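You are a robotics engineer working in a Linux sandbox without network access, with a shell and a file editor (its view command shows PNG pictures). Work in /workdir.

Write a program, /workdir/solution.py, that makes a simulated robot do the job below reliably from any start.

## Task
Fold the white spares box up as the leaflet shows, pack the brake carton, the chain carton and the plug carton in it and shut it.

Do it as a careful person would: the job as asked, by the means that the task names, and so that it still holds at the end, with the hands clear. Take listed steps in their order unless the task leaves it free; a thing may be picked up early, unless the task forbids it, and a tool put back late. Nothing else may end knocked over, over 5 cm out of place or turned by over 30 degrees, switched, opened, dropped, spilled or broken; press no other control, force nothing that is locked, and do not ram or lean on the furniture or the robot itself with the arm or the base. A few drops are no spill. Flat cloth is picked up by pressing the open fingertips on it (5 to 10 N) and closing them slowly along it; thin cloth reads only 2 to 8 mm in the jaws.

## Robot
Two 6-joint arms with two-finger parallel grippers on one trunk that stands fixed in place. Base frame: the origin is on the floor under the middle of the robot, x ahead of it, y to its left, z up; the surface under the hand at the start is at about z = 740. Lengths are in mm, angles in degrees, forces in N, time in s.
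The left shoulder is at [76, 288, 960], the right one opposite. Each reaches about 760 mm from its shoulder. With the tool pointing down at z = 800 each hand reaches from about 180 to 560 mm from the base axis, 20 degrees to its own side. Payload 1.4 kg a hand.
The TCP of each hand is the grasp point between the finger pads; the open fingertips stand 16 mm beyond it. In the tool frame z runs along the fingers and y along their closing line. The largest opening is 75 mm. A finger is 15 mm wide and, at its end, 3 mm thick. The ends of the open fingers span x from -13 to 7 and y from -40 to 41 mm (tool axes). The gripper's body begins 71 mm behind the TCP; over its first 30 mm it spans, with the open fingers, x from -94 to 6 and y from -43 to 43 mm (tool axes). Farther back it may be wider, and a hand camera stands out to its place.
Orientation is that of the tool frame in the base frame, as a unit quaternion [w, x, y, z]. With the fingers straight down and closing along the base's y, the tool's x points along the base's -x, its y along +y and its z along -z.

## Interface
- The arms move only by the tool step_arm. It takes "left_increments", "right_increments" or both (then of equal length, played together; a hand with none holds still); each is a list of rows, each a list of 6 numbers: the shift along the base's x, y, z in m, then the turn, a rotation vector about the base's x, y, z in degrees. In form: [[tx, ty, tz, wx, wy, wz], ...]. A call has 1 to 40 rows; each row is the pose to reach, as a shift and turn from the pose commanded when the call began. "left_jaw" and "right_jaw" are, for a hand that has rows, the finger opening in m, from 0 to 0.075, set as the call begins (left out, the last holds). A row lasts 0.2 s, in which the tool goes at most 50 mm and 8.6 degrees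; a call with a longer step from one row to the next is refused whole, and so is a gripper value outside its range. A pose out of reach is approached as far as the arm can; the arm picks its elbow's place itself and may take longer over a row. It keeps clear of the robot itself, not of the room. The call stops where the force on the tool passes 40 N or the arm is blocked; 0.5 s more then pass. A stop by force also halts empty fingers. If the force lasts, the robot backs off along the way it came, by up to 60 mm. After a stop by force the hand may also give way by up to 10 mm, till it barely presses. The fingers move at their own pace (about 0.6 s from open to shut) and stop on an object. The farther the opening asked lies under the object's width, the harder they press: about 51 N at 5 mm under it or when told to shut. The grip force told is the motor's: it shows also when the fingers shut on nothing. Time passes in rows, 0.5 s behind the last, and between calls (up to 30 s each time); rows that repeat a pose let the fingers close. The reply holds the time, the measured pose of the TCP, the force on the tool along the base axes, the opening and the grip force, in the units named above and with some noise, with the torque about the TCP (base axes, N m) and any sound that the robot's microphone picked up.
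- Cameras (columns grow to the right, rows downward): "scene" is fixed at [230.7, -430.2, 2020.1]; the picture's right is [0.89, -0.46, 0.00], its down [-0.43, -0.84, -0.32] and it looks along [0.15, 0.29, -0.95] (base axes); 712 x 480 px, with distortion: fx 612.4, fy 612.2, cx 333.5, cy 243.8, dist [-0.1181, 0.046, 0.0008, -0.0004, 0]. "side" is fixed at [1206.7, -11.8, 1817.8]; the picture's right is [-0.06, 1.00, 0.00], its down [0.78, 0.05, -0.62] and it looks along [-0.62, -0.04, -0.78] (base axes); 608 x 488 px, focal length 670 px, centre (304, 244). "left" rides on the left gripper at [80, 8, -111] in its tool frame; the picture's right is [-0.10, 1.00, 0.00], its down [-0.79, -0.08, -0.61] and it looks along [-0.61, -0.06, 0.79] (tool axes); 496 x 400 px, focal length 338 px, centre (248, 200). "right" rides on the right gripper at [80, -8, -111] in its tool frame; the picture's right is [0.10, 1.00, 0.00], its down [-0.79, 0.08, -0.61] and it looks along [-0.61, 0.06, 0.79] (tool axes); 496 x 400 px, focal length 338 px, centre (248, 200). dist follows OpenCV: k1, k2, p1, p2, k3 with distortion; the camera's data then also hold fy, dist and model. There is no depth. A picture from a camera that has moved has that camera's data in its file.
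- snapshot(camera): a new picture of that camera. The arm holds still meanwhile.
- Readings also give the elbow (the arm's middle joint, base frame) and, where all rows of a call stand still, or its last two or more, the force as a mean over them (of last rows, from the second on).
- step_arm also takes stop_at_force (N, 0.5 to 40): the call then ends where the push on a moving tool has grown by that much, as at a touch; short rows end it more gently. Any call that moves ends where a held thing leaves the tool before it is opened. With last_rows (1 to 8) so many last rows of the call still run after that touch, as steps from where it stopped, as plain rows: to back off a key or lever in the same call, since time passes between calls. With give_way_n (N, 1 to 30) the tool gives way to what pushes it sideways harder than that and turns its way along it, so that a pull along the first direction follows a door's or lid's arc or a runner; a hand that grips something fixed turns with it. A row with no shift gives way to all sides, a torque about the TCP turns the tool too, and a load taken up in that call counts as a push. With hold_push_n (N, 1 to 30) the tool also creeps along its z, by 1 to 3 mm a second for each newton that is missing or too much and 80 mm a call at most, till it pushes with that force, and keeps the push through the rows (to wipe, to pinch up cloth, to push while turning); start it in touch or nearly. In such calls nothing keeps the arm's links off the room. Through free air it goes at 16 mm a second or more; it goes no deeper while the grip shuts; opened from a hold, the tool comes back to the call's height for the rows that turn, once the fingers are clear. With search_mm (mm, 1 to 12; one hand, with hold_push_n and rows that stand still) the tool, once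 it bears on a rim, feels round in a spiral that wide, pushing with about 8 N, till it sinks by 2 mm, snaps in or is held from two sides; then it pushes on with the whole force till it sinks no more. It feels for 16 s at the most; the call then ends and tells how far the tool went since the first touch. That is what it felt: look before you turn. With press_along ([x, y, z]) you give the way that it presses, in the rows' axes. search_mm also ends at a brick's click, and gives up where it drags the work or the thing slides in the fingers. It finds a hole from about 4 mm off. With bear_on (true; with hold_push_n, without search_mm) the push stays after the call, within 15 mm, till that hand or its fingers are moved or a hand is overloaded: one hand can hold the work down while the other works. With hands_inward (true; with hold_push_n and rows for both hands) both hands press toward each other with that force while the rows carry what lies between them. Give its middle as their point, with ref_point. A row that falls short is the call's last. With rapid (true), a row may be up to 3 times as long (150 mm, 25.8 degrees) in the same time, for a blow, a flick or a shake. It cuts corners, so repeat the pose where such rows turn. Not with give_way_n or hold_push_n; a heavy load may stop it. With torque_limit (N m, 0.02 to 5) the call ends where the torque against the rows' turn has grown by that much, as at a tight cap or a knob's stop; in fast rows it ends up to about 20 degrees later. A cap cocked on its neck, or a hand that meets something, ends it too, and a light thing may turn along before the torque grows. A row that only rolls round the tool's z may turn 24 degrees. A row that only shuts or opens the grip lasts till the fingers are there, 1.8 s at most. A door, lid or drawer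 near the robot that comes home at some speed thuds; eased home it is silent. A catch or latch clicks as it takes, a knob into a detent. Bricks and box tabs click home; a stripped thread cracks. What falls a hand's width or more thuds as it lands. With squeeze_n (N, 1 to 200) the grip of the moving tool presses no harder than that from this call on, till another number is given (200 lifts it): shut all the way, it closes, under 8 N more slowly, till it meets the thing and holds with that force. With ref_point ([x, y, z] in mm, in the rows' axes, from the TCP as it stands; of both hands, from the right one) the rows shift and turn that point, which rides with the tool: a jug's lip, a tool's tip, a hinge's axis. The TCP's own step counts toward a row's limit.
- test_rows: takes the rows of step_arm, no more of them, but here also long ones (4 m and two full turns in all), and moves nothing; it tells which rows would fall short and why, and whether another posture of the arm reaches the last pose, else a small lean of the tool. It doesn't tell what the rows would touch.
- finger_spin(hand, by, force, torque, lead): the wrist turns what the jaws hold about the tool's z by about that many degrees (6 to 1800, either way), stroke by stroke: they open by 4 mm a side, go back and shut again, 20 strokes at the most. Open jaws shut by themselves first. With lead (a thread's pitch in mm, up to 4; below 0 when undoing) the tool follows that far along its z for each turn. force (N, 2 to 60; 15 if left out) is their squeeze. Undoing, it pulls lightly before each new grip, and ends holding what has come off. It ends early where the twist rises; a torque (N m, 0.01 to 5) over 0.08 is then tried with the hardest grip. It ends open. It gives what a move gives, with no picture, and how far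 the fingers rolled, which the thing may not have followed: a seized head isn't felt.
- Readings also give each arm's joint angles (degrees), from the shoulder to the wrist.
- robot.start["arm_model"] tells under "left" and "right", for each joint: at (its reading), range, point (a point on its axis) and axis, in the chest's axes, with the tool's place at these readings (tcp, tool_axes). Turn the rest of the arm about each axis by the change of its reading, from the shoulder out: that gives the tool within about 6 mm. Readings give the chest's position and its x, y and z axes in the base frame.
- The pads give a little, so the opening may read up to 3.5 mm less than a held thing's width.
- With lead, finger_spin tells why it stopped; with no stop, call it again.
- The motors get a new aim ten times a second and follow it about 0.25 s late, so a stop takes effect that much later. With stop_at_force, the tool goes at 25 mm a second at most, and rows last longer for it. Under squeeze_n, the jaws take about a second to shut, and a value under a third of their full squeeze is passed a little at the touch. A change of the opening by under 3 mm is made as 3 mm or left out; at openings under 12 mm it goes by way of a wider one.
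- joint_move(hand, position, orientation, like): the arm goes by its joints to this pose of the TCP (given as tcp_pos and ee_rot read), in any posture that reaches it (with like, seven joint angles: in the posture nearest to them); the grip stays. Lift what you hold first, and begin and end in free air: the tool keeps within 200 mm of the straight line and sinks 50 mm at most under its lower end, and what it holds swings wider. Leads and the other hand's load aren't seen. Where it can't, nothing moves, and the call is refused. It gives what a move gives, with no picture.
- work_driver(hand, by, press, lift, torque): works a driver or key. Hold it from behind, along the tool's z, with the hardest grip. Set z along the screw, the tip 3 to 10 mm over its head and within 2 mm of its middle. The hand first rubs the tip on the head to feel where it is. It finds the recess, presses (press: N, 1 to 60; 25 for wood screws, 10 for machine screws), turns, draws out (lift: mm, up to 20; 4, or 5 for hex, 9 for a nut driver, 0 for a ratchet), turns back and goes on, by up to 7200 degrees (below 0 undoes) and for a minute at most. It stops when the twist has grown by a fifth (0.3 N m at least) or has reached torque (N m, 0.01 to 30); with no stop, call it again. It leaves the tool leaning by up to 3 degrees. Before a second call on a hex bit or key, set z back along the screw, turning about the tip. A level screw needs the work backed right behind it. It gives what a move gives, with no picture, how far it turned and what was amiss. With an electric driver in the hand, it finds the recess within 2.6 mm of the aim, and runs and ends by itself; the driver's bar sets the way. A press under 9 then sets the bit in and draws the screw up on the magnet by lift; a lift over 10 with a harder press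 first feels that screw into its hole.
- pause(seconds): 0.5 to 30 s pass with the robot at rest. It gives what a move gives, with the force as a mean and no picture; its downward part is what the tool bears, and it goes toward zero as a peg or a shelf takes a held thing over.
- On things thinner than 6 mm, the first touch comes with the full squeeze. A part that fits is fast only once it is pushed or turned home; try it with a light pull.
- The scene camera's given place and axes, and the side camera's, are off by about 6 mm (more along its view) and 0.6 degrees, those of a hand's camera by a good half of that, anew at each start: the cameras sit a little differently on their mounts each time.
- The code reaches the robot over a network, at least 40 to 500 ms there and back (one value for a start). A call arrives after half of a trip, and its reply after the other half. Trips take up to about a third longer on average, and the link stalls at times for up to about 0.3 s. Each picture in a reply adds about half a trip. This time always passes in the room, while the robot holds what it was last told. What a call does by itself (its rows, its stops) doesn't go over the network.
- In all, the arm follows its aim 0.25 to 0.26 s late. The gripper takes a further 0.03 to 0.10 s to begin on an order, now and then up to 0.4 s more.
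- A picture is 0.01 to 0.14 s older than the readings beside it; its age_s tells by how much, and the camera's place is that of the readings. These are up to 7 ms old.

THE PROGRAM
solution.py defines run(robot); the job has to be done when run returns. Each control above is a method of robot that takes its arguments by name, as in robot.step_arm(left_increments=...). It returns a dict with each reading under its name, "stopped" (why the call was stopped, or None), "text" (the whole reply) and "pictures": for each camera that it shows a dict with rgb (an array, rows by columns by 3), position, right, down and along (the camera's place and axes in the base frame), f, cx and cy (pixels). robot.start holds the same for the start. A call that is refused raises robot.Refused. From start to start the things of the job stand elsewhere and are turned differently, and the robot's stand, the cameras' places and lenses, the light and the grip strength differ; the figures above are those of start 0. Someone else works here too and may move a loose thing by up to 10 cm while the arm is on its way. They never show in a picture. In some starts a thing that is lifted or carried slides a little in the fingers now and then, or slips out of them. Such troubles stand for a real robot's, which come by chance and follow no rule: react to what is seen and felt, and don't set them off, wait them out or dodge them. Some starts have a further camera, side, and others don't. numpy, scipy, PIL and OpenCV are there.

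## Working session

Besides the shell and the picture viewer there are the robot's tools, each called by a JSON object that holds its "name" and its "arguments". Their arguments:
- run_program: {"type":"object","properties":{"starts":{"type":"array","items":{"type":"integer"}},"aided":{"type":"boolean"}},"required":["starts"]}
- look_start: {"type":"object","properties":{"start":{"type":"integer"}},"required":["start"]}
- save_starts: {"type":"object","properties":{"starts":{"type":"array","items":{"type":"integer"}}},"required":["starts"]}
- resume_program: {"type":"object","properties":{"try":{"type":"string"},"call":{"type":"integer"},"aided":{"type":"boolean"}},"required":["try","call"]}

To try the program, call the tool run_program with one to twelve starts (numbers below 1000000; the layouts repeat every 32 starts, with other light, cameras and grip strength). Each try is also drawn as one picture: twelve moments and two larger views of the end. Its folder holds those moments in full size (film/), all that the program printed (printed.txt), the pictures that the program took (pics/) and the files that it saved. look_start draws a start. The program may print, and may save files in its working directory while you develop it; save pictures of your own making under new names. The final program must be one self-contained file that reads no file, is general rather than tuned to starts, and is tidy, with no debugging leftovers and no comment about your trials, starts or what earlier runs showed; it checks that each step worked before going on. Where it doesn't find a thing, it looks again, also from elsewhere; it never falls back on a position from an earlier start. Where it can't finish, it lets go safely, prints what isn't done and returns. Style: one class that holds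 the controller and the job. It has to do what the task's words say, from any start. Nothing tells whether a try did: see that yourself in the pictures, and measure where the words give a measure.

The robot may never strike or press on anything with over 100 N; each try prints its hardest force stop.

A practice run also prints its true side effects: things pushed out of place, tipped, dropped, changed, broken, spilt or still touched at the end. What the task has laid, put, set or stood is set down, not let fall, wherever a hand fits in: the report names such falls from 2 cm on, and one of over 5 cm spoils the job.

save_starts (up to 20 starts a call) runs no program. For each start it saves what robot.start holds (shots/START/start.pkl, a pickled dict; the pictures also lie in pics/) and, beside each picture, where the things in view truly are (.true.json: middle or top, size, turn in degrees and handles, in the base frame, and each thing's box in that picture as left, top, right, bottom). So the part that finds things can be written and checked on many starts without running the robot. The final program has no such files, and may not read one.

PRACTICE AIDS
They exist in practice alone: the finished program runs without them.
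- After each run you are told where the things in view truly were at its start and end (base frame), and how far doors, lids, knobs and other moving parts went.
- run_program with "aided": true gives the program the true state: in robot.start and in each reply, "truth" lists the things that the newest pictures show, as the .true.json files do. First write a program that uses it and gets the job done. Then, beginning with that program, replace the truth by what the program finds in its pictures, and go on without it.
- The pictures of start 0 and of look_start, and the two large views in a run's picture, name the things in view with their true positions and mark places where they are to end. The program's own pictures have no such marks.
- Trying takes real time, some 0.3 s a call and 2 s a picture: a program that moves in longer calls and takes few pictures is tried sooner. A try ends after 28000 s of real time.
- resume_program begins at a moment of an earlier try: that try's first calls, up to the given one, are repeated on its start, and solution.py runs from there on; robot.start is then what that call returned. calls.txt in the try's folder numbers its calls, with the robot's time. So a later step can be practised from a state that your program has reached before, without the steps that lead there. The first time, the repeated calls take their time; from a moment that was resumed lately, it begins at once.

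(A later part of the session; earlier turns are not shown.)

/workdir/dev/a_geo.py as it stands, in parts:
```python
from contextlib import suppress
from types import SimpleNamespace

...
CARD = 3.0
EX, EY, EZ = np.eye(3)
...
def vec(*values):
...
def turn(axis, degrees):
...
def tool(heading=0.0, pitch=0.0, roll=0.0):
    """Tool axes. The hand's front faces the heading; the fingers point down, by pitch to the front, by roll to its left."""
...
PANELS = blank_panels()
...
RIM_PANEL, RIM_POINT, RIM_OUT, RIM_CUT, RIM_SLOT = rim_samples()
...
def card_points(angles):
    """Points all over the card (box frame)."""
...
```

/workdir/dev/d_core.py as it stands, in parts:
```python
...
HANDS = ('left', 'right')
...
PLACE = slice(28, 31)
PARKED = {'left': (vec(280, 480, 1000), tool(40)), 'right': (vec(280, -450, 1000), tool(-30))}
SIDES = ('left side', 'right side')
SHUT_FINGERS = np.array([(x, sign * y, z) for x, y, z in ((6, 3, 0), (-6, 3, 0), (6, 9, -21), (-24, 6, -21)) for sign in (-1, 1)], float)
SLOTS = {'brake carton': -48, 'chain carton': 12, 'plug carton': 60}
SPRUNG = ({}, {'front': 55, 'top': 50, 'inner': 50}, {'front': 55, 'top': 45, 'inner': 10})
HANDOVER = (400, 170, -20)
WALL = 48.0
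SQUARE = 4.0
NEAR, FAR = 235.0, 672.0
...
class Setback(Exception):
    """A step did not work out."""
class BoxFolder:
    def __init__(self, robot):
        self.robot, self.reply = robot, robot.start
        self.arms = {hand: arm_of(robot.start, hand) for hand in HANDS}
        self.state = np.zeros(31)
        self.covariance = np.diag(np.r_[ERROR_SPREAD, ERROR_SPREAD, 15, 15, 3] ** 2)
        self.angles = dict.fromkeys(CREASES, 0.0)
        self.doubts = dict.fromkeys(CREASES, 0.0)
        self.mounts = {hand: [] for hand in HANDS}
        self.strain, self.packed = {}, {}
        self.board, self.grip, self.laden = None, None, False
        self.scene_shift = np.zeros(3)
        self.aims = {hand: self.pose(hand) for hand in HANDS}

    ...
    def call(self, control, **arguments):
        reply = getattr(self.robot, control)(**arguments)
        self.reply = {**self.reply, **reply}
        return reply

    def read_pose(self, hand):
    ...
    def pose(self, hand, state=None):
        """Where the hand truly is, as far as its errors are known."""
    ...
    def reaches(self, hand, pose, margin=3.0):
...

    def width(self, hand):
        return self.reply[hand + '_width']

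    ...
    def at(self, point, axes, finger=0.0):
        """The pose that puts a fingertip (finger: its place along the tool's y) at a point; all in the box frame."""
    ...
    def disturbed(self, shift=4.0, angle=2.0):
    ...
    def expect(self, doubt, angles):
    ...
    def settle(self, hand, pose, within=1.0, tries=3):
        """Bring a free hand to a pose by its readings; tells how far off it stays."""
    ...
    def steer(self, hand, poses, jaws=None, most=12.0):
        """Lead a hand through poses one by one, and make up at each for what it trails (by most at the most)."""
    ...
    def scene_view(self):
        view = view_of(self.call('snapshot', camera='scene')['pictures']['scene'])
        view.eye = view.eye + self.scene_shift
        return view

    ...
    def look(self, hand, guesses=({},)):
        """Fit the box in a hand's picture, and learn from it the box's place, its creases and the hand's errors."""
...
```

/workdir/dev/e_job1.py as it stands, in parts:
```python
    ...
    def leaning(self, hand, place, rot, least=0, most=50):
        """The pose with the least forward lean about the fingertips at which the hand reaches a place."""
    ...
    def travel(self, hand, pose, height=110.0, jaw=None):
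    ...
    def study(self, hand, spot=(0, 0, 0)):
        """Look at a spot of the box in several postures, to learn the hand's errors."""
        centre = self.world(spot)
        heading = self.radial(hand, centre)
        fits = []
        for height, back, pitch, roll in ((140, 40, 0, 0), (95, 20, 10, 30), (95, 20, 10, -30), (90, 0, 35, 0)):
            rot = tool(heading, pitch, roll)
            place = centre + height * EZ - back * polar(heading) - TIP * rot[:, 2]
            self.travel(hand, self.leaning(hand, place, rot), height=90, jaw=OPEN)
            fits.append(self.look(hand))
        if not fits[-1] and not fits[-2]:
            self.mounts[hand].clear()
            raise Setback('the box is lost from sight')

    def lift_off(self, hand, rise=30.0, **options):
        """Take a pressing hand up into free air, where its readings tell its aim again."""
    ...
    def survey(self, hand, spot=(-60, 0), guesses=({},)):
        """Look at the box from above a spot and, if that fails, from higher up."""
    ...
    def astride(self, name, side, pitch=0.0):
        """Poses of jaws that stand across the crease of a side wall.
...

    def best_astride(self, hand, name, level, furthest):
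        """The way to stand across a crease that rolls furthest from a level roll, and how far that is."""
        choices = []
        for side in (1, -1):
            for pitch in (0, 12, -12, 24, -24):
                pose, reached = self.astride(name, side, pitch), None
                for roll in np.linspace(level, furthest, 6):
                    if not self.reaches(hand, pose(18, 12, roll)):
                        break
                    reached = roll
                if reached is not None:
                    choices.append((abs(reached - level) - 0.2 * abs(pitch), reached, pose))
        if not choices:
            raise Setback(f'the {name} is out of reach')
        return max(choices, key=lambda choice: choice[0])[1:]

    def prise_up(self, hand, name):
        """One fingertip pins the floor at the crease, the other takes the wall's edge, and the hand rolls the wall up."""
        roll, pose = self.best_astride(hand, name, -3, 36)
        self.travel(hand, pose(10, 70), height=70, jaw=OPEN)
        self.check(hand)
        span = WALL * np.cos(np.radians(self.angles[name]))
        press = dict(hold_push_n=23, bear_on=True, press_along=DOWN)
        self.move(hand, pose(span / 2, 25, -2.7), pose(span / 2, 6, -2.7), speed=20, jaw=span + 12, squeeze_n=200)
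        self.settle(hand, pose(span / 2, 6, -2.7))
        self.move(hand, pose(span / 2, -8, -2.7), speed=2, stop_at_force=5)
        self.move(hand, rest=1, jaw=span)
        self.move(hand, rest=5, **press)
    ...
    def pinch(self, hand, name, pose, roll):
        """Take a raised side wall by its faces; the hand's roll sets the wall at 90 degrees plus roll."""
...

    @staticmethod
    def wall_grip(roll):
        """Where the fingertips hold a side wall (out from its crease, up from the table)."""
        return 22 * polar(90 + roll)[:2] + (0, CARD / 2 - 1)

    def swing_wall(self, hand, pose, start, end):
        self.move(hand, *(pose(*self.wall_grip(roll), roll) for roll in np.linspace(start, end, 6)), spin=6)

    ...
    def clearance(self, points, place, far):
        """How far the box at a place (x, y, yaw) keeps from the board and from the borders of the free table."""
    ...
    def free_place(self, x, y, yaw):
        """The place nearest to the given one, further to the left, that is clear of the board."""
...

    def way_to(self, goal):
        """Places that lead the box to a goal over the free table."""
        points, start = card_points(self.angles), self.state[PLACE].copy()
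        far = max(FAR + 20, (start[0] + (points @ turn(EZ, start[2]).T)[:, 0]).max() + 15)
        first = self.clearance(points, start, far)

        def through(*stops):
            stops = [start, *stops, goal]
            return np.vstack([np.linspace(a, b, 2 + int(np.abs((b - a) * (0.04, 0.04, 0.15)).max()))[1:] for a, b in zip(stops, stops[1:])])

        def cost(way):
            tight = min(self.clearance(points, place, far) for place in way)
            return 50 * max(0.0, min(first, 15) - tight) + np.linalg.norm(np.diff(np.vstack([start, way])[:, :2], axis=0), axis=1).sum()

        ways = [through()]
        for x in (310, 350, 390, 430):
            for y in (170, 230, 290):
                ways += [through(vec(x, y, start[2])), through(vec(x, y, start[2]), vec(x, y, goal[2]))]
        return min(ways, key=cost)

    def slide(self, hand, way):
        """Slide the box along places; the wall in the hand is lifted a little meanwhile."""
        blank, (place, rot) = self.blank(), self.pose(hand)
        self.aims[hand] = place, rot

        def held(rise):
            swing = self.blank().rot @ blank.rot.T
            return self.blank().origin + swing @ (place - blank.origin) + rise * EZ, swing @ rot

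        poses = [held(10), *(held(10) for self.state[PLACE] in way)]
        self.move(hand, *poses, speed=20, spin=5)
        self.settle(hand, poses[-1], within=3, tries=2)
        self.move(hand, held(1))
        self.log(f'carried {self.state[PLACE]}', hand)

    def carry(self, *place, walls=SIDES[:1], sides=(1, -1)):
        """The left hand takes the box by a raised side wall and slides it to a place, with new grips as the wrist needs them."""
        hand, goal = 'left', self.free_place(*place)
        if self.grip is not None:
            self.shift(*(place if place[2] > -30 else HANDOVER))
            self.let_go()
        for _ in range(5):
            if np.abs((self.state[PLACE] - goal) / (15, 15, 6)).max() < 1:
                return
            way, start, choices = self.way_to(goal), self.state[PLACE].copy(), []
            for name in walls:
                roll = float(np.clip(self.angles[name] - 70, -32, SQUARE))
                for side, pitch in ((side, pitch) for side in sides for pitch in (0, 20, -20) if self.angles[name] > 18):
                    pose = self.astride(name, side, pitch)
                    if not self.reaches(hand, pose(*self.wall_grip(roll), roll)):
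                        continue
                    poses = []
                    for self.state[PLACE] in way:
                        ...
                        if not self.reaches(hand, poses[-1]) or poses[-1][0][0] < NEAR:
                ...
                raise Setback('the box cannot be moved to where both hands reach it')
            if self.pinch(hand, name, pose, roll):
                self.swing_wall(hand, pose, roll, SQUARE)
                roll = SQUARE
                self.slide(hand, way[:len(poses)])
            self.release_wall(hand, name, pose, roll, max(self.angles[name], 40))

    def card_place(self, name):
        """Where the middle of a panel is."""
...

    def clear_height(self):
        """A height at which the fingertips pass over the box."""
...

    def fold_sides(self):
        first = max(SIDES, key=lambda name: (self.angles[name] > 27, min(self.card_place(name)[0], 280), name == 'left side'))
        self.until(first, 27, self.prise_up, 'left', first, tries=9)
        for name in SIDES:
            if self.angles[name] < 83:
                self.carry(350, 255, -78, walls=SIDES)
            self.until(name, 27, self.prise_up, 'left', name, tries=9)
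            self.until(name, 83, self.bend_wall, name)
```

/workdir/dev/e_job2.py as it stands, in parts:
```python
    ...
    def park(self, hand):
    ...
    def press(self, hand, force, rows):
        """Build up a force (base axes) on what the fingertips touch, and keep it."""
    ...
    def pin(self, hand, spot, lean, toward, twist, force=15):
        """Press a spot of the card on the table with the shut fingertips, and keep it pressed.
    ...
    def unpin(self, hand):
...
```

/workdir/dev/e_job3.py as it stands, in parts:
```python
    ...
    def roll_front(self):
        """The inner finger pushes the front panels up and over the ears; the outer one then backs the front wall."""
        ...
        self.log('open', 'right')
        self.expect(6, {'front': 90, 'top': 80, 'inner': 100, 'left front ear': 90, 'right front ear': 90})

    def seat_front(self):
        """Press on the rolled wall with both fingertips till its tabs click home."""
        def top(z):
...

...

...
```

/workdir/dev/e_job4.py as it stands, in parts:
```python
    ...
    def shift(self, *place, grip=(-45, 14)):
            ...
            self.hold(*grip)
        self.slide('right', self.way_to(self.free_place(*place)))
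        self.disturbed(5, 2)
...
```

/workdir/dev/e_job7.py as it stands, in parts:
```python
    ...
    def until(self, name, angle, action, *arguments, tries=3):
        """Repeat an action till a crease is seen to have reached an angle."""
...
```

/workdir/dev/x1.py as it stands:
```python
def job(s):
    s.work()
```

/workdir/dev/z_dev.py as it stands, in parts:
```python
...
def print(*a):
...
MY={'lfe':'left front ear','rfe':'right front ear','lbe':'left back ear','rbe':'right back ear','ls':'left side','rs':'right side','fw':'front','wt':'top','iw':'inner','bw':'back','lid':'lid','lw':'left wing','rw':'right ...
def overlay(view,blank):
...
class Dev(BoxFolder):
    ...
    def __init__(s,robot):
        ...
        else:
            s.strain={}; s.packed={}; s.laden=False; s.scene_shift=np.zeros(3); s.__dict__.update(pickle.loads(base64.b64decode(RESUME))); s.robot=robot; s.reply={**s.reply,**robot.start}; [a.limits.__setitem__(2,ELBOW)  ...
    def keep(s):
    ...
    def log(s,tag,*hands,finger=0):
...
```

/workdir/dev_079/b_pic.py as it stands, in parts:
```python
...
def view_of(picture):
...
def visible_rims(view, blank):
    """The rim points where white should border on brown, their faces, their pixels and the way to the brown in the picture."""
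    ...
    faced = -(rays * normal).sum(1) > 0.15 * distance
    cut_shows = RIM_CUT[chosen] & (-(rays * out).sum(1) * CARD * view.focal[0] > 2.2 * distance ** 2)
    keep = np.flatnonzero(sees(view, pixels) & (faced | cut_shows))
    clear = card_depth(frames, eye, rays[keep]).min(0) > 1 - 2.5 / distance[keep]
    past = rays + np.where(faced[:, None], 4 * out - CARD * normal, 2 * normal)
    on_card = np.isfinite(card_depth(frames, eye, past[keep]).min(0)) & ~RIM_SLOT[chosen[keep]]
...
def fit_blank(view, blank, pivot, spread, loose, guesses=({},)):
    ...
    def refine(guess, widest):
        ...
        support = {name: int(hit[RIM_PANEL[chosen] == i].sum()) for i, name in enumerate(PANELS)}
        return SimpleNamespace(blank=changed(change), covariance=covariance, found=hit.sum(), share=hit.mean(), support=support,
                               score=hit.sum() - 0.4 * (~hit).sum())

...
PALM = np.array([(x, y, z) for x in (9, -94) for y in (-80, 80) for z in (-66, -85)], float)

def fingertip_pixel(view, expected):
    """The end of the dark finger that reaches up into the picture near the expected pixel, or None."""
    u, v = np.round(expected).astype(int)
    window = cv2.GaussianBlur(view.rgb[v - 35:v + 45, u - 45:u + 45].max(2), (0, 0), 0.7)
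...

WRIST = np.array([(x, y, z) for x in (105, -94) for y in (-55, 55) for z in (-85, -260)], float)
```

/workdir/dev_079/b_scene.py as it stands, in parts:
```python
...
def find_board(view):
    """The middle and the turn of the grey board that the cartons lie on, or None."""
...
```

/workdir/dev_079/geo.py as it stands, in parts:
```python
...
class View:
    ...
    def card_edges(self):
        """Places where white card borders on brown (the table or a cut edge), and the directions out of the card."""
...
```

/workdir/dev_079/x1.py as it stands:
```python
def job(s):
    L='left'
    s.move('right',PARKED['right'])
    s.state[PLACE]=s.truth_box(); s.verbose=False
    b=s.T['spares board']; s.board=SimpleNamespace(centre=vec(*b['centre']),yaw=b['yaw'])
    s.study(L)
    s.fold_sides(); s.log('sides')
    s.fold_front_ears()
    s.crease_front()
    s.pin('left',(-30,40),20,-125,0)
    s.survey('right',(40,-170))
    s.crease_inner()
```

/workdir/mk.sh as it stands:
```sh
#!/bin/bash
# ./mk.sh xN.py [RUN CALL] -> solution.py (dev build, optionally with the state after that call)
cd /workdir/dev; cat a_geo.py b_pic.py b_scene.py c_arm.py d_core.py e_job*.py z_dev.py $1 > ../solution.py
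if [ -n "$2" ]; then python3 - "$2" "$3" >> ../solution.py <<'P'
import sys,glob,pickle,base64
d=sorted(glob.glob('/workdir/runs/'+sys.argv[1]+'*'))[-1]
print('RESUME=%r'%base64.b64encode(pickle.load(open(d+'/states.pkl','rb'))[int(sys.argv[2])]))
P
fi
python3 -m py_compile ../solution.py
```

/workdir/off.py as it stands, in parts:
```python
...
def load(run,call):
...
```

```bash
cd /workdir && cat > reg.py <<'E'
import sys,glob,re,pickle
from off import *
from types import SimpleNamespace
from multiprocessing import Pool
def one(f):
    run=f.split('/')[-2]; n=int(re.findall(r'view(\d+)',f)[0])
    try: s=load(run,n-1)
    except KeyError: return None
    rgb,v,state,angles,doubts,tr=pickle.load(open(f,'rb'))
    view=SimpleNamespace(rgb=rgb.astype(np.float32),**v)
    hand=min(HANDS,key=lambda h:np.linalg.norm(s.pose(h)[0]-view.eye))
    s.state,s.angles,s.doubts=state,angles,doubts
    s.hand_view=lambda h:view; got=[]
    s.report=lambda h,v,fit:got.append(fit)
    S.BoxFolder.look(s,hand); fit=got[0]
    err=max([abs(s.angles[m]-tr[k]) for k,m in S.MY.items() if k in tr]+[0])
    return (run,n,fit.found if fit else 0,round(fit.share,2) if fit else 0,round(err),s.state[PLACE])
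if __name__=='__main__':
    fs=sorted(sum((glob.glob(f'/workdir/runs/{r}*/view*.pkl') for r in sys.argv[2:]),[]))
    res=[r for r in Pool(8).map(one,fs) if r]
    pickle.dump(res,open(sys.argv[1],'wb'))
    print(len(res),'ok',sum(r[2]>=25 and r[3]>=.6 for r in res),'mean share',np.mean([r[3] for r in res]).round(3),'found',np.mean([r[2] for r in res]).round(1),'err',np.mean([r[4] for r in res]).round(2))
E
nproc; ./mk.sh x1.py; time python3 reg.py /tmp/r0.pkl 080_
python3 - <<'E'
import re
p='/workdir/dev/b_pic.py'; t=open(p).read()
t=t.replace("""    cut_shows = RIM_CUT[chosen] & (-(rays * out).sum(1) * CARD * view.focal[0] > 2.2 * distance ** 2)
""","""    near = -(rays * out).sum(1)
    cut_shows = RIM_CUT[chosen] & (near * CARD * view.focal[0] > 2.2 * distance ** 2)
""").replace("4 * out - CARD * normal, 2 * normal)","4 * out - CARD * normal * (near > 0)[:, None], 2 * normal)")
open(p,'w').write(t)
E
./mk.sh x1.py; python3 reg.py /tmp/r1.pkl 080_
python3 - <<'E'
import pickle,numpy as np
a,b=(pickle.load(open(f'/tmp/r{i}.pkl','rb')) for i in (0,1))
for x,y in zip(a,b):
    if abs(x[3]-y[3])>.06 or abs(x[4]-y[4])>3 or np.abs(x[5]-y[5]).max()>2: print(x[:5],y[2:5],(y[5]-x[5]).round(1))
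E
```

```text
2
('080_start0', 10, np.int64(124), np.float64(0.83), 0) (np.int64(133), np.float64(0.99), 0) [-0.   0.1 -0. ]
('080_start0', 12, np.int64(103), np.float64(0.9), 0) (np.int64(151), np.float64(0.99), 0) [-0.2 -0.2  0.1]
('080_start0', 14, np.int64(32), np.float64(0.52), 0) (np.int64(86), np.float64(0.82), 0) [ 0.3 -0.3 -0.3]
('080_start0', 16, np.int64(18), np.float64(0.67), 0) (np.int64(103), np.float64(0.92), 0) [-0.2  0.3 -0. ]
('080_start0', 26, np.int64(132), np.float64(0.84), 0) (np.int64(139), np.float64(0.99), 0) [ 0.1  0.1 -0. ]
('080_start0', 28, np.int64(96), np.float64(0.9), 0) (np.int64(144), np.float64(0.99), 0) [-0.1 -0.1  0.1]
('080_start0', 30, np.int64(33), np.float64(0.52), 0) (np.int64(87), np.float64(0.82), 0) [ 0.  -0.1 -0.1]
('080_start0', 32, np.int64(17), np.float64(0.68), 0) (np.int64(102), np.float64(0.93), 0) [-0.2  0.3  0.2]
('080_start0', 42, np.int64(131), np.float64(0.84), 0) (np.int64(138), np.float64(0.99), 0) [-0.  0.  0.]
('080_start0', 44, np.int64(99), np.float64(0.88), 0) (np.int64(146), np.float64(0.99), 0) [-0.1 -0.1  0. ]
('080_start0', 46, np.int64(33), np.float64(0.51), 0) (np.int64(89), np.float64(0.83), 0) [ 0.  -0.2 -0.1]
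('080_start0', 48, np.int64(16), np.float64(0.73), 0) (np.int64(101), np.float64(0.93), 0) [-0.1  0.2  0.2]
('080_start0', 58, np.int64(129), np.float64(0.84), 0) (np.int64(134), np.float64(0.99), 0) [ 0.  0. -0.]
('080_start0', 60, np.int64(99), np.float64(0.89), 0) (np.int64(147), np.float64(0.99), 0) [-0.1 -0.2  0. ]
('080_start0', 62, np.int64(33), np.float64(0.51), 0) (np.int64(87), np.float64(0.82), 0) [-0.  -0.1 -0.1]
('080_start0', 64, np.int64(18), np.float64(0.69), 0) (np.int64(105), np.float64(0.93), 0) [ 0.  -0.1  0. ]
('080_start0', 74, np.int64(131), np.float64(0.84), 0) (np.int64(138), np.float64(0.99), 0) [-0.   0.1  0. ]
('080_start0', 76, np.int64(97), np.float64(0.89), 0) (np.int64(144), np.float64(0.99), 0) [-0.1 -0.2  0. ]
('080_start0', 78, np.int64(33), np.float64(0.51), 0) (np.int64(87), np.float64(0.82), 0) [-0.1  0.  -0. ]
('080_start0', 80, np.int64(17), np.float64(0.68), 0) (np.int64(102), np.float64(0.92), 0) [-0.1  0.1  0.1]
('080_start4', 10, np.int64(127), np.float64(0.93), 0) (np.int64(154), np.float64(1.0), 0) [-0.1  0.1 -0. ]
('080_start4', 14, np.int64(26), np.float64(0.72), 0) (np.int64(104), np.float64(0.99), 0) [-0.  -0.1  0.1]
('080_start4', 33, np.int64(74), np.float64(0.92), 1) (np.int64(75), np.float64(0.99), 1) [ 0. -0. -0.]
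('080_start4', 48, np.int64(78), np.float64(0.9), 0) (np.int64(70), np.float64(0.97), 1) [-0.  0. -0.]
('080_start4', 61, np.int64(80), np.float64(0.88), 0) (np.int64(84), np.float64(0.99), 0) [-0.1  0.  -0.1]
('080_start4', 76, np.int64(72), np.float64(0.88), 1) (np.int64(79), np.float64(0.96), 1) [-0.2 -0.3  0. ]
('080_start4', 149, np.int64(97), np.float64(0.88), 9) (np.int64(121), np.float64(0.82), 9) [ 0.3  0.  -0. ]
('080_start4', 279, np.int64(50), np.float64(0.77), 5) (np.int64(93), np.float64(0.89), 5) [1.  1.7 0.2]
('080_start4', 292, np.int64(82), np.float64(0.66), 53) (np.int64(133), np.float64(0.73), 53) [-0.4  0.3 -0.1]
('080_start4', 342, np.int64(52), np.float64(0.63), 4) (np.int64(107), np.float64(0.86), 4) [1.9 2.6 0.3]
('080_start4', 369, np.int64(73), np.float64(0.66), 9) (np.int64(97), np.float64(0.73), 9) [ 0.4  0.1 -0.1]
('080_start4', 422, np.int64(143), np.float64(0.74), 4) (np.int64(142), np.float64(0.61), 4) [0.4 0.2 0.2]
('080_start4', 711, np.int64(190), np.float64(0.86), 12) (np.int64(204), np.float64(0.77), 12) [-0.2 -0.1  0. ]
('080_start6', 12, np.int64(26), np.float64(0.55), 0) (np.int64(94), np.float64(0.9), 0) [-0.4 -1.  -1.3]
('080_start6', 14, np.int64(75), np.float64(0.88), 0) (np.int64(125), np.float64(0.99), 0) [-0.1 -0.2  0.2]
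('080_start6', 16, np.int64(46), np.float64(0.7), 0) (np.int64(123), np.float64(0.86), 0) [-0.1  0.2 -0. ]
('080_start6', 58, np.int64(104), np.float64(0.91), 1) (np.int64(105), np.float64(1.0), 1) [ 0. -0.  0.]
real	0m11.671s
user	0m21.787s
sys	0m0.590s
```

```bash
cd /workdir && cat > regv.py <<'E'
import sys,cv2
from reg import *
def pic(run,n):
    f=glob.glob(f'/workdir/runs/{run}*/view{n:03d}.pkl')[0]; s=load(run,n-1)
    rgb,v,state,angles,doubts,tr=pickle.load(open(f,'rb'))
    view=SimpleNamespace(rgb=rgb.astype(np.float32),**v)
    hand=min(HANDS,key=lambda h:np.linalg.norm(s.pose(h)[0]-view.eye))
    s.state,s.angles,s.doubts=state,angles,doubts
    s.hand_view=lambda h:view; got=[]; s.report=lambda h,v,fit:got.append(fit)
    S.BoxFolder.look(s,hand)
    return cv2.rotate(S.overlay(view,got[0] and got[0].blank),cv2.ROTATE_180)
ims=[pic(sys.argv[1],int(n)) for n in sys.argv[2].split(',')]
cv2.imwrite('/tmp/a.png',np.hstack(ims))
E
sed -i 's/^    print(len(res)/    import builtins; builtins.print(len(res)/' reg.py; python3 regv.py 080_start4 422,711,292
```

```text
(no output)
```

View /tmp/a.png

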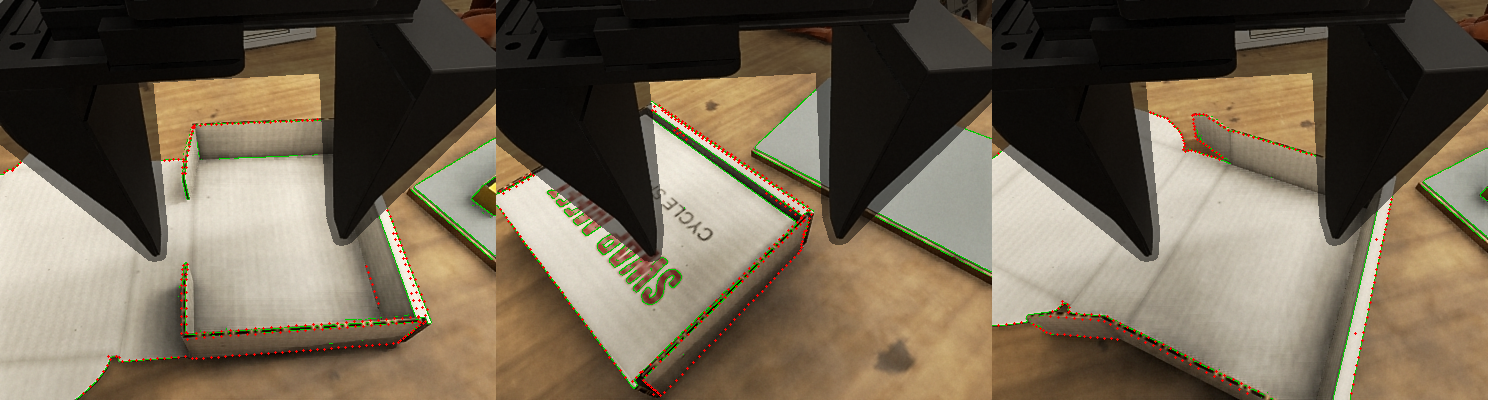

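```bash
cd /workdir && python3 - <<'E'
p='/workdir/dev/b_pic.py'; t=open(p).read()
t=t.replace("""    past = rays + np.where(faced[:, None], 4 * out - CARD * normal * (near > 0)[:, None], 2 * normal)
""","""    far_cut = RIM_CUT[chosen] & (near < 0)
    past = rays + np.where(faced[:, None], 4 * out - CARD * normal * ~far_cut[:, None], 2 * normal)
""")
open(p,'w').write(t)
E
./mk.sh x1.py; python3 reg.py /tmp/r1.pkl 080_
cat > regd.py <<'E'
import pickle,numpy as np
a,b=(pickle.load(open(f'/tmp/r{i}.pkl','rb')) for i in (0,1))
for x,y in zip(a,b):
    if x[3]-y[3]>.04 or y[4]-x[4]>3 or np.abs(x[5]-y[5]).max()>2 or y[3]<.72: print(*x[:5],'->',*y[2:5],(y[5]-x[5]).round(1))
E
python3 regd.py
```

```text
102 ok 101 mean share 0.887 found 115.7 err 5.55
080_start4 12 75 0.99 0 -> 100 0.92 0 [ 0.  -0.2 -0.2]
080_start4 149 97 0.88 9 -> 121 0.82 9 [ 0.3  0.  -0. ]
080_start4 191 98 0.91 5 -> 114 0.87 5 [ 0.4 -0.2 -0.1]
080_start4 225 92 0.58 11 -> 94 0.59 11 [0. 0. 0.]
080_start4 229 135 0.71 2 -> 135 0.71 2 [0. 0. 0.]
080_start4 282 95 0.66 53 -> 96 0.6 54 [ 0.4 -0.  -0. ]
080_start4 292 82 0.66 53 -> 103 0.66 53 [-0.4  0.2 -0.1]
080_start4 294 145 0.87 53 -> 160 0.8 53 [-0.1  0.1 -0. ]
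080_start4 342 52 0.63 4 -> 69 0.7 4 [0.5 0.5 0.1]
080_start4 355 131 0.74 5 -> 131 0.71 5 [-0.  0.  0.]
080_start4 381 67 0.64 9 -> 86 0.67 9 [ 0.7  0.3 -0. ]
080_start4 483 188 0.71 4 -> 188 0.71 4 [ 0. -0.  0.]
080_start4 580 160 0.69 8 -> 161 0.69 8 [-0.  0. -0.]
080_start4 664 91 0.65 8 -> 91 0.66 8 [-0.  0. -0.]
```

```bash
cd /workdir && cat > w_.py <<'E'
from reg import *
import builtins,collections
def stat(f):
    run=f.split('/')[-2]; n=int(re.findall(r'view(\d+)',f)[0]); s=load(run,n-1)
    rgb,v,state,angles,doubts,tr=pickle.load(open(f,'rb'))
    view=SimpleNamespace(rgb=rgb.astype(np.float32),**v)
    hand=min(HANDS,key=lambda h:np.linalg.norm(s.pose(h)[0]-view.eye))
    s.state,s.angles,s.doubts=state,{**angles,**{m:tr[k] for k,m in S.MY.items() if k in tr}},doubts
    s.hand_view=lambda h:view; got=[]; s.report=lambda h,v,fit:got.append(fit)
    S.BoxFolder.look(s,hand); fit=got[0]
    if not fit: return []
    ch,face,px,ac=visible_rims(view,fit.blank); e,nn=card_edges(view)
    d,_=cKDTree(np.hstack([e,4*nn])).query(np.hstack([px,4*ac]))
    rolled=tr.get('iw',0)>80
    return [(rolled,list(PANELS)[RIM_PANEL[c]].replace('left ','').replace('right ',''),'slot' if RIM_SLOT[c] else 'cut' if RIM_CUT[c] else 'crease',int(fa),tuple(np.round([abs(RIM_OUT[c][0]),RIM_OUT[c][1]]).astype(int).tolist()) if not RIM_CUT[c] or RIM_PANEL[c] in (1,2,3) else (),dd<2.5) for c,fa,dd in zip(ch,face,d)]
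rows=sum(Pool(2).map(stat,sorted(glob.glob('/workdir/runs/080_start4/view*.pkl'))),[])
C=collections.defaultdict(list)
for r in rows: C[r[:5]].append(r[5])
for k in sorted(C):
    if len(C[k])>25 and np.mean(C[k])<.75: builtins.print(*k,len(C[k]),round(np.mean(C[k]),2))
builtins.print(len(rows),np.mean([r[5] for r in rows]))
E
python3 w_.py; grep -n "iw=" runs/080_start4/log.txt | cut -c1-200 | head -20
```

```text
False back ear cut -1 () 117 0.43
False lid crease 1 (1, 0) 39 0.1
False side cut -1 () 65 0.14
True back ear cut -1 () 451 0.48
True floor slot 1 () 144 0.11
True front ear cut -1 () 30 0.17
True front ear cut 1 () 77 0.13
True lid crease 1 (1, 0) 29 0.59
True side crease 1 (0, 1) 27 0.44
True side cut -1 () 379 0.24
True wing cut -1 () 34 0.09
9442 0.829591188307562
93:[411 #254] steer: r tip[  29.8 -157.7   50.8] F[ 0  0 -3] w12 fw=38 iw=1 rs=88
94:[412 #255] steer: r tip[  31.  -138.7   64.7] F[ 0  4 -2] w31 fw=49 wt=3 iw=3 rs=87 ls=89
95:[414 #256] steer: r tip[  30.  -120.2   74.7] F[1 1 0] w50 fw=59 rfe=86 wt=5 iw=4 lfe=87
98:[418 #259] steer: r tip[ 29.4 -67.   84.4] F[ 0 -8  2] w50 fw=90 rfe=90 wt=11 iw=9 lfe=90
99:[419 #260] steer: r tip[ 30.4 -52.8  76.4] F[ 0 -8  3] w50 wt=30 iw=13
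101:[421 #262] steer: r tip[ 28.5 -36.8  55.3] F[  1 -11   6] w50 rfe=94 wt=67 iw=12 lfe=93
103:[423 #264] steer: r tip[ 29.  -46.9  30.2] F[  0 -11  11] w33 rfe=92 wt=98 iw=24 rs=90 lfe=92 ls=90
105:[426 #266] steer: r tip[ 27.8 -45.6  17.2] F[0 9 4] w32 rfe=90 wt=98 iw=45 lfe=90
106:[428 #267] steer: r tip[ 30.1 -45.4  12.3] F[0 7 4] w32 iw=48
107:[429 #268] steer: r tip[ 30.2 -49.2   9.5] F[0 7 4] w29 iw=54
108:[430 #269] shut: r tip[ 29.2 -72.6  10. ] F[-1 -9  4] w8 wt=70 iw=110
109:[437 #275] open: r tip[ 32.9 -76.2  99.3] F[0 9 1] w24 fw=90 wt=77 iw=102
110:   #279 look r 64/0.82 moved[-0.8  2.5  0.5] ls=85±3(90) wt=49±5(77) iw=49±5(102)
111:   #282 look l 95/0.66 moved[-3.  -6.  -0.4] ls=86±3(90) wt=49±5(77) iw=49±5(102)
115:   #294 look l 145/0.87 moved[-2.7 -2.  -1.3] ls=89±3(90) wt=51±12(77) iw=49±16(102)
118:[482 #303] carried [380. 195. -40.]: l tip[-96.6  -0.2  28.2] F[-1  0  3] w2 wt=78 iw=101 box(381, 188, -39, 1)
120:   #307 look l 82/0.75 moved[ 5.  -1.1  1.6] lbe=-16±3(-20) ls=85±3(92) wt=51±12(78) iw=49±16(101)
123:   #314 look r 43/0.80 moved[-2.7 -1.4 -0.4] lbe=-16±3(-20) ls=85±3(92) wt=51±12(78) iw=38±13(101)
125:[505 #317] steer: r tip[30.9 -3.4 64.3] F[ 0  2 10] w49 fw=90 wt=83 iw=96
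131:[512 #323] steer: r tip[ 31.4 -74.1  73.8] F[ 0  3 -2] w50 wt=84 iw=95 box(375, 181, -41, 0)
```

```bash
cd /workdir && grep -n "heard" runs/080_start4/log.txt runs/07*/log.txt runs/06*/log.txt 2>/dev/null | cut -c1-160 | head -20; sed -n 108,145p runs/080_start4/log.txt | cut -c1-170 | grep -v steer
```

```text
runs/080_start4/log.txt:124:   #317 heard: click, click
[430 #269] shut: r tip[ 29.2 -72.6  10. ] F[-1 -9  4] w8 wt=70 iw=110
[437 #275] open: r tip[ 32.9 -76.2  99.3] F[0 9 1] w24 fw=90 wt=77 iw=102
   #279 look r 64/0.82 moved[-0.8  2.5  0.5] ls=85±3(90) wt=49±5(77) iw=49±5(102)
   #282 look l 95/0.66 moved[-3.  -6.  -0.4] ls=86±3(90) wt=49±5(77) iw=49±5(102)
Setback (front wall rolled in): the inner stays at 49 degrees
[462 #290] located [386.4 212.1 -38.1] 0.90 board [316. -72. 740.] 105.0: 
   #292 look l FAILED (np.int64(117), np.float64(0.59))
   #294 look l 145/0.87 moved[-2.7 -2.  -1.3] ls=89±3(90) wt=51±12(77) iw=49±16(102)
[470 #294] STEP 2: 
[478 #299] pinched: l tip[-98.5   0.3  25.7] F[ 0 -1  3] w2 ls=92 box(383, 204, -38, 0)
[482 #303] carried [380. 195. -40.]: l tip[-96.6  -0.2  28.2] F[-1  0  3] w2 wt=78 iw=101 box(381, 188, -39, 1)
[485 #306] let go:  box(381, 187, -39, 0)
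   #307 look l 82/0.75 moved[ 5.  -1.1  1.6] lbe=-16±3(-20) ls=85±3(92) wt=51±12(78) iw=49±16(101)
   #311 stopped in row 5 (left hand): touch
[495 #312] pinned: l tip[-29.8  40.5   2.4] F[-2 -1 19] w0 
   #314 look r 43/0.80 moved[-2.7 -1.4 -0.4] lbe=-16±3(-20) ls=85±3(92) wt=51±12(78) iw=38±13(101)
   #317 heard: click, click
[523 #332] shut: r tip[ 31.5 -76.2   4.2] F[ 1 -8  2] w9 iw=96 box(378, 183, -39, 0)
[530 #338] open: r tip[ 30.3 -59.8  97.2] F[ 0  4 -2] w24 fw=89 iw=96 box(379, 184, -39, 0)
   #342 look r 52/0.63 moved[-3.8 -3.7 -0.8] lbe=-16±3(-20) iw=100±6(96)
```

```bash
cd /workdir && cp -r dev dev_080 && python3 - <<'E'
import re
def sub(f,a,b,n=1):
    p='/workdir/dev/'+f; t=open(p).read(); assert a in t,(f,a[:60]); open(p,'w').write(t.replace(a,b) if n==0 else t.replace(a,b,n))
def cut(f,a,b,new):
    p='/workdir/dev/'+f; t=open(p).read(); i=t.index(a); j=t.index(b,i) if b else len(t); open(p,'w').write(t[:i]+new+t[j:])
open('/workdir/ed.py','w').write('''def sub(f,a,b,n=1):
    p='/workdir/dev/'+f; t=open(p).read(); assert a in t,(f,a[:60]); open(p,'w').write(t.replace(a,b) if n==0 else t.replace(a,b,n))
def cut(f,a,b,new):
    p='/workdir/dev/'+f; t=open(p).read(); i=t.index(a); j=t.index(b,i) if b else len(t); open(p,'w').write(t[:i]+new+t[j:])
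''')
sub('a_geo.py','from contextlib import suppress\n','import heapq\nfrom contextlib import suppress\nfrom functools import cache\nfrom itertools import product\n')
# share: shaded outer faces and covered slots
sub('b_pic.py',"""        return SimpleNamespace(blank=changed(change), covariance=covariance, found=hit.sum(), share=hit.mean(), support=support,
                               score=hit.sum() - 0.4 * (~hit).sum())""",
"""        found, missed = hit.sum(), np.where((face < 0) | RIM_SLOT[chosen], 0.4, 1)[~hit].sum()
        return SimpleNamespace(blank=changed(change), covariance=covariance, found=found, share=found / (found + missed),
                               support=support, score=found - 0.4 * missed)""")
sub('d_core.py',"HANDOVER = (400, 170, -20)\n","HANDOVER = (400, 170, -20)\nSTRIDE = vec(30, 30, 13)\n")
sub('d_core.py',"        self.board, self.grip, self.laden = None, None, False\n","        self.board, self.grip, self.laden, self.clicks = None, None, False, 0\n")
sub('d_core.py',"        self.reply = {**self.reply, **reply}\n","        self.reply = {**self.reply, **reply}\n        self.clicks += reply['text'].count('click')\n")
sub('d_core.py',"    def width(self, hand):",'''    def has_room(self, hand, pose, margin=3.0):
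        """Whether a hand reaches a pose and keeps off the robot's own stand there."""
        x, _, z = (pose[0] + np.vstack([PALM, CAMERA]) @ pose[1].T).T
        return ((x > 150) | (z > 885)).all() and self.reaches(hand, pose, margin)

    def width(self, hand):''')
sub('b_pic.py',"\n\ndef fingertip_pixel","WRIST = np.array([(x, y, z) for x in (105, -94) for y in (-55, 55) for z in (-85, -260)], float)\nCAMERA = np.array([(105, y, -111) for y in (-20, 20)], float)\n\n\ndef fingertip_pixel")
p='/workdir/dev/b_pic.py'; t=open(p).read(); t=t[:t.rindex('\n\nWRIST')]+'\n\n'; open(p,'w').write(t)
sub('z_dev.py',"s.strain={}; s.packed={};","s.clicks=0; s.strain={}; s.packed={};")
cut('e_job1.py',"        if not fits[-1] and not fits[-2]:","            self.mounts[hand].clear()","        if sum(map(bool, fits)) < 3:\n")
cut('e_job1.py',"    def best_astride","    def prise_up",'''    def best_astride(self, name):
        """How far the left hand can roll across a crease (0 if it is out of reach), and the way to stand for that."""
        choices = [(-99, 0, None)]
        for side, pitch in product((1, -1), (0, 12, -12, 24, -24)):
            pose = self.astride(name, side, pitch)
            for roll in np.linspace(-3, 36, 6):
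                if not self.has_room('left', pose(18, 12, roll)):
                    break
                choices.append((roll - 0.2 * abs(pitch), roll, pose))
        return max(choices, key=lambda choice: choice[0])[1:]

''')
sub('e_job1.py',"        roll, pose = self.best_astride(hand, name, -3, 36)\n","        roll, pose = self.best_astride(name)\n        if roll < 10:\n            raise Setback(f'the {name} is out of reach')\n")
cut('e_job1.py',"    def way_to","    def slide",'''    def route(self, goal, grips):
        """Search a lattice of places for the cheapest way to slide the box to a goal with the left hand.

        Tells the grip (wall, side, pitch) to begin with, and the places that the box passes till that has to change."""
        points, start = card_points(self.angles), self.state[PLACE].copy()
        far = max(FAR + 20, (start[0] + (points @ turn(EZ, start[2]).T)[:, 0]).max() + 15)

        @cache
        def can_hold(node, grip, roll=SQUARE, margin=3):
            self.state[PLACE] = goal + STRIDE * node
            return self.has_room('left', self.astride(*grip)(*self.wall_grip(roll), roll), margin)

        def can_take(node, grip, angle, margin):
            return can_hold(node, grip, self.pinch_roll(angle), margin) and can_hold(node, grip, SQUARE, margin)

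        @cache
        def crowding(node):
            return 10 * max(0.0, 15 - self.clearance(points, goal + STRIDE * node, far))

        here, queue, done, found = tuple((start - goal) / STRIDE), [], set(), (None, [])
        for grip in grips:
            if can_take(here, grip, self.angles[grip[0]], 3):
                heapq.heappush(queue, (0, 2 * abs(grip[2]), here, grip, grip, (), False))
        while queue:
            _, cost, node, grip, first, way, changed = heapq.heappop(queue)
            if (node, grip) in done or not can_hold(node, grip):
                continue
            done.add((node, grip))
            if not any(node):
                found = first, [goal + STRIDE * place for place in way]
                break
            steps = [(tuple(np.round(node) + step), grip) for step in product((-1, 0, 1), repeat=3)]
            steps += [(node, other) for other in grips if way and (node, other) not in done
                      and can_take(node, other, max(self.angles[other[0]], 48), 8)]
            for place, other in set(steps) - done:
                total = cost + (600 if other != grip else 30 * np.linalg.norm(np.subtract(place, node)) + crowding(place))
                later = changed or other != grip
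                heapq.heappush(queue, (total + 30 * np.linalg.norm(place), total, place, other, first, way + (place,) * (not later), later))
        self.state[PLACE] = start
        return found

''')
cut('e_job1.py',"            way, start, choices = self.way_to","            if self.pinch(hand, name, pose, roll):",'''            grip, way = self.route(goal, list(product([name for name in walls if self.angles[name] > 18], sides, (0, 20, -20))))
            if not way:
                raise Setback('the box cannot be moved to where both hands reach it')
            name, pose, roll = grip[0], self.astride(*grip), self.pinch_roll(self.angles[grip[0]])
''')
sub('e_job1.py',"self.slide(hand, way[:len(poses)])","self.slide(hand, way)")
sub('e_job1.py',"    @staticmethod\n    def wall_grip",'''    @staticmethod
    def pinch_roll(angle):
        """The hand's roll for taking a side wall that stands at an angle."""
        return float(np.clip(angle - 70, -32, SQUARE))

    @staticmethod
    def wall_grip''')
cut('e_job1.py',"    def card_place","    def clear_height","")
sub('e_job1.py',"(self.angles[name] > 27, min(self.card_place(name)[0], 280), name == 'left side'))","(self.angles[name] > 27, min(self.best_astride(name)[0], 28), name == 'left side'))")
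sub('e_job4.py',"self.slide('right', self.way_to(self.free_place(*place)))","self.slide('right', np.linspace(self.state[PLACE], self.free_place(*place), 6)[1:])")
cut('e_job3.py',"    def seat_front",None,'''    def seat_front(self, x):
        """Press on the rolled wall with both fingertips, so that its tabs click home."""
        def top(z):
            return self.leaning('right', *self.at(vec(x, -70.5, z), tool(90)), 10)

        self.travel('right', top(70), height=80, jaw=70)
        self.settle('right', top(70))
        self.steer('right', [top(z) for z in (62, 57, 53, 49)], most=6)
        self.press('right', -16 * EZ, 8)
        self.lift_off('right', 40)
        self.log(f'seated {self.clicks}')

    def front_stays(self, hand, spot):
        """Look whether the rolled wall has stayed in; one that has not springs far back."""
        self.expect(6, ROLLED_IN)
        self.survey(hand, spot, SPRUNG)
        if self.angles['front'] < 75:
            return False
        self.expect(0, ROLLED_IN)
        return True

    def lock_front(self):
        self.carry(380, 195, -40, sides=(1,))
        self.pin('left', (-30, 40), 20, -125, 0, 20)
        self.survey('right', (40, -150))
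        self.clicks = 0
        self.roll_front()
        self.unpin('left')
        for x in (0, 25, -25):
            if self.clicks < 2 and self.front_stays('right', (20, -130)):
                self.seat_front(x)
        self.park('right')
        self.disturbed(4, 2)
        if self.front_stays('left', (-60, -60)):
            self.expect(0, dict.fromkeys((*SIDES, 'left front ear', 'right front ear'), 90))

    def fold_front(self):
        self.until('front', 12, self.crease_front)
        self.until('front', 75, self.lock_front, tries=1)

''')
sub('e_job3.py',"self.expect(6, {'front': 90, 'top': 80, 'inner': 100, 'left front ear': 90, 'right front ear': 90})","self.expect(6, {**ROLLED_IN, 'left front ear': 90, 'right front ear': 90})")
sub('d_core.py',"SPRUNG = (","ROLLED_IN = {'front': 90, 'top': 80, 'inner': 99}\nSPRUNG = (")
E
./mk.sh x1.py; python3 --version; python3 reg.py /tmp/r1.pkl 080_; python3 regd.py | head; cat lay.py | head -20
cat > w_.py <<'E'
from off import *
import builtins,time
P=builtins.print
L="0 360,78,−78|1 372,7,−69|2 465,160,10|3 378,221,−81|4 410,186,−98|5 323,16,−61|6 421,162,−1|7 420,172,−46|8 479,205,26|9 482,96,−1|10 342,161,−107|11 428,51,−55|12 373,265,−105|13 397,111,−88|14 390,134,−60|15 362,111,−99|16 354,87,−120|17 414,117,−10|18 336,110,−48|19 306,228,−55|20 401,125,−100|21 335,311,−23|22 390,103,24|23 452,261,−88|24 459,226,−64|25 514,62,101|26 358,90,−100|27 423,264,−56|28 472,82,−25|29 433,164,−113|30 502,197,−36|31 410,197,19".replace('−','-')
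def one(e):
    n,p=e.split(); n=int(n); p=vec(*eval(p))
    s=load('080_start4',17); s.state[:28]=0; s.state[PLACE]=p
    s.board=find_board(view_of(pickle.load(open(f'shots/{n}/start.pkl','rb'))['pictures']['scene']))
    t=time.time(); rolls={k:s.best_astride(k)[0] for k in SIDES}
    first=max(SIDES,key=lambda k:(min(rolls[k],28),k=='left side')); s.angles[first]=30
    goal=s.free_place(350,255,-78); o=f'{n} {first[0]} {[round(r) for r in rolls.values()]}'
    for _ in range(5):
        if np.abs((s.state[PLACE]-goal)/(15,15,6)).max()<1: break
        g,way=s.route(goal,list(product([first],(1,-1),(0,20,-20))))
        if not way: o+=' STUCK'; break
        pts=card_points(s.angles); o+=f' | {g[1:]} n{len(way)} {way[-1].astype(int)} c{s.clearance(pts,s.state[PLACE],720):.0f}/{min(s.clearance(pts,w,720) for w in way):.0f}'
        s.state[PLACE]=way[-1]; s.angles[first]=52
    return o+f' {time.time()-t:.0f}s'
from multiprocessing import Pool
for o in Pool(2).map(one,L.split('|'),1): P(o)
E
time python3 w_.py
```

```text
Python 3.13.15
102 ok 102 mean share 0.909 found 115.7 err 5.47
080_start4 12 75 0.99 0 -> 100 0.92 0 [ 0.  -0.2 -0.2]
080_start4 225 92 0.58 11 -> 94 0.61 3 [ 0.1 -0.6  0.4]
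080_start4 381 67 0.64 9 -> 86 0.7 9 [ 0.7  0.3 -0. ]
import json,glob,numpy as np,cv2,sys
def truth(s):
    T={}
    for f in glob.glob(f'/workdir/shots/{s}/pics/*.true.json'):
        for t in json.load(open(f))['things']: T[t['name']]=t
    return T
0 l [36, 36] | (1, 0) n6 [350 255 -78] c43/34 0s
1 l [36, 36] | (1, 0) n8 [350 255 -78] c34/34 0s
2 l [36, 36] | (-1, 0) n4 [410 195 -39] c84/54 | (1, -20) n3 [350 255 -78] c54/28 6s
3 l [36, 36] | (1, 0) n1 [350 255 -78] c26/34 0s
4 l [36, 36] | (1, 0) n2 [350 255 -78] c-5/28 0s
5 l [36, 36] | (1, -20) n8 [350 255 -78] c0/28 0s
6 l [36, 36] | (-1, -20) n3 [410 165 -39] c58/54 | (1, -20) n3 [350 255 -78] c54/28 3s
7 l [36, 36] | (1, -20) n3 [350 255 -78] c16/28 0s
8 l [36, 36] | (-1, 0) n4 [410 255 -26] c43/44 | (1, -20) n4 [350 255 -78] c71/28 6s
9 l [36, 0] | (-1, 0) n3 [410 165 -39] c47/53 | (1, -20) n3 [350 255 -78] c54/28 6s
10 l [36, 36] | (1, 0) n3 [350 255 -78] c21/31 0s
11 l [36, 0] | (1, 0) n7 [350 255 -78] c-2/-0 0s
12 l [36, 36] | (1, 0) n2 [350 255 -78] c32/34 0s
13 l [36, 36] | (1, 0) n5 [350 255 -78] c13/23 0s
14 l [36, 36] | (1, -20) n4 [350 255 -78] c15/30 0s
15 l [36, 36] | (1, 0) n5 [350 255 -78] c23/34 0s
16 l [36, 36] | (1, 0) n6 [350 255 -78] c10/26 0s
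17 l [36, 36] | (-1, -20) n2 [410 165 -39] c24/29 | (1, -20) n3 [350 255 -78] c54/28 3s
18 l [36, 36] STUCK 0s
19 l [36, 36] STUCK 0s
20 l [36, 36] | (1, 0) n4 [350 255 -78] c4/31 0s
21 l [36, 36] STUCK 0s
22 l [36, 36] | (-1, 0) n5 [380 195 -39] c35/36 | (1, -20) n3 [350 255 -78] c74/28 8s
23 l [36, 36] | (1, 0) n3 [350 255 -78] c-42/-7 0s
24 l [36, 36] | (1, 0) n4 [350 255 -78] c-48/-30 0s
25 r [0, 36] | (1, 0) n6 [380 225  26] c10/27 | (-1, -20) n8 [350 255 -78] c30/28 15s
26 l [36, 36] | (1, 0) n6 [350 255 -78] c42/34 0s
27 l [36, 36] | (1, 0) n2 [350 255 -78] c1/30 0s
28 l [28, 0] | (1, -20) n6 [350 255 -78] c20/26 0s
29 l [36, 36] | (1, 0) n3 [350 255 -78] c-24/-5 0s
30 l [36, 0] | (1, 0) n5 [350 255 -78] c-32/-8 0s
31 l [36, 36] | (-1, 0) n4 [380 195 -39] c54/49 | (1, -20) n3 [350 255 -78] c56/28 5s
real	0m38.882s
user	1m15.906s
sys	0m0.620s
```

```bash
cd /workdir && python3 - <<'E'
from ed import *
sub('e_job1.py',"    def route(self, goal, grips):","    def route(self, goal, walls, sides=(1, -1)):")
sub('e_job1.py',"""        Tells the grip (wall, side, pitch) to begin with, and the places that the box passes till that has to change.\"\"\"
        points, start = card_points(self.angles), self.state[PLACE].copy()
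""","""        walls holds the angles of the walls that may be taken. Tells the grip (wall, side, pitch) to begin with, and the
        places that the box passes till that grip has to change.\"\"\"
        points, start, grips = card_points(self.angles), self.state[PLACE].copy(), list(product(walls, sides, (0, 20, -20)))
""")
sub('e_job1.py',"can_take(here, grip, self.angles[grip[0]], 3)","can_take(here, grip, walls[grip[0]], 3)")
sub('e_job1.py',"max(self.angles[other[0]], 48)","max(walls[other[0]], 48)")
sub('e_job1.py',"self.route(goal, list(product([name for name in walls if self.angles[name] > 18], sides, (0, 20, -20))))","self.route(goal, {name: self.angles[name] for name in walls if self.angles[name] > 18}, sides)")
cut('e_job1.py',"    def fold_sides","        self.until(first, 27",'''    def fold_sides(self):
        def merits(name):
            raised, roll = self.angles[name] > 27, self.best_astride(name)[0]
            movable = (raised or roll > 10) and self.route(self.free_place(*SIDE_WORK), {name: max(self.angles[name], 28)})[1]
            return bool(movable), raised, min(roll, 28), name == 'left side'

        first = max(SIDES, key=merits)
''')
sub('e_job1.py',"self.carry(350, 255, -78, walls=SIDES)","self.carry(*SIDE_WORK, walls=SIDES)")
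sub('d_core.py',"HANDOVER = (400, 170, -20)","SIDE_WORK, HANDOVER = (350, 255, -78), (400, 170, -20)")
t=open('w_.py').read()
t=t.replace("first=max(SIDES,key=lambda k:(min(rolls[k],28),k=='left side'))","first=max(SIDES,key=lambda k:(bool(rolls[k]>10 and s.route(s.free_place(350,255,-78),{k:28})[1]),min(rolls[k],28),k=='left side'))").replace("list(product([first],(1,-1),(0,20,-20)))","{first:s.angles[first]}").replace("L.split('|'),1","[L.split('|')[i] for i in (18,19,21,5,22)],1")
open('w_.py','w').write(t)
E
./mk.sh x1.py; python3 w_.py
```

```text
18 l [36, 36] STUCK 0s
19 r [36, 36] | (-1, 0) n2 [350 255 -78] c-15/28 0s
21 r [36, 36] | (-1, 20) n4 [350 255 -78] c18/28 0s
5 l [36, 36] | (1, -20) n8 [350 255 -78] c0/28 0s
22 l [36, 36] | (-1, 0) n5 [380 195 -39] c35/36 | (1, -20) n3 [350 255 -78] c74/28 15s
```

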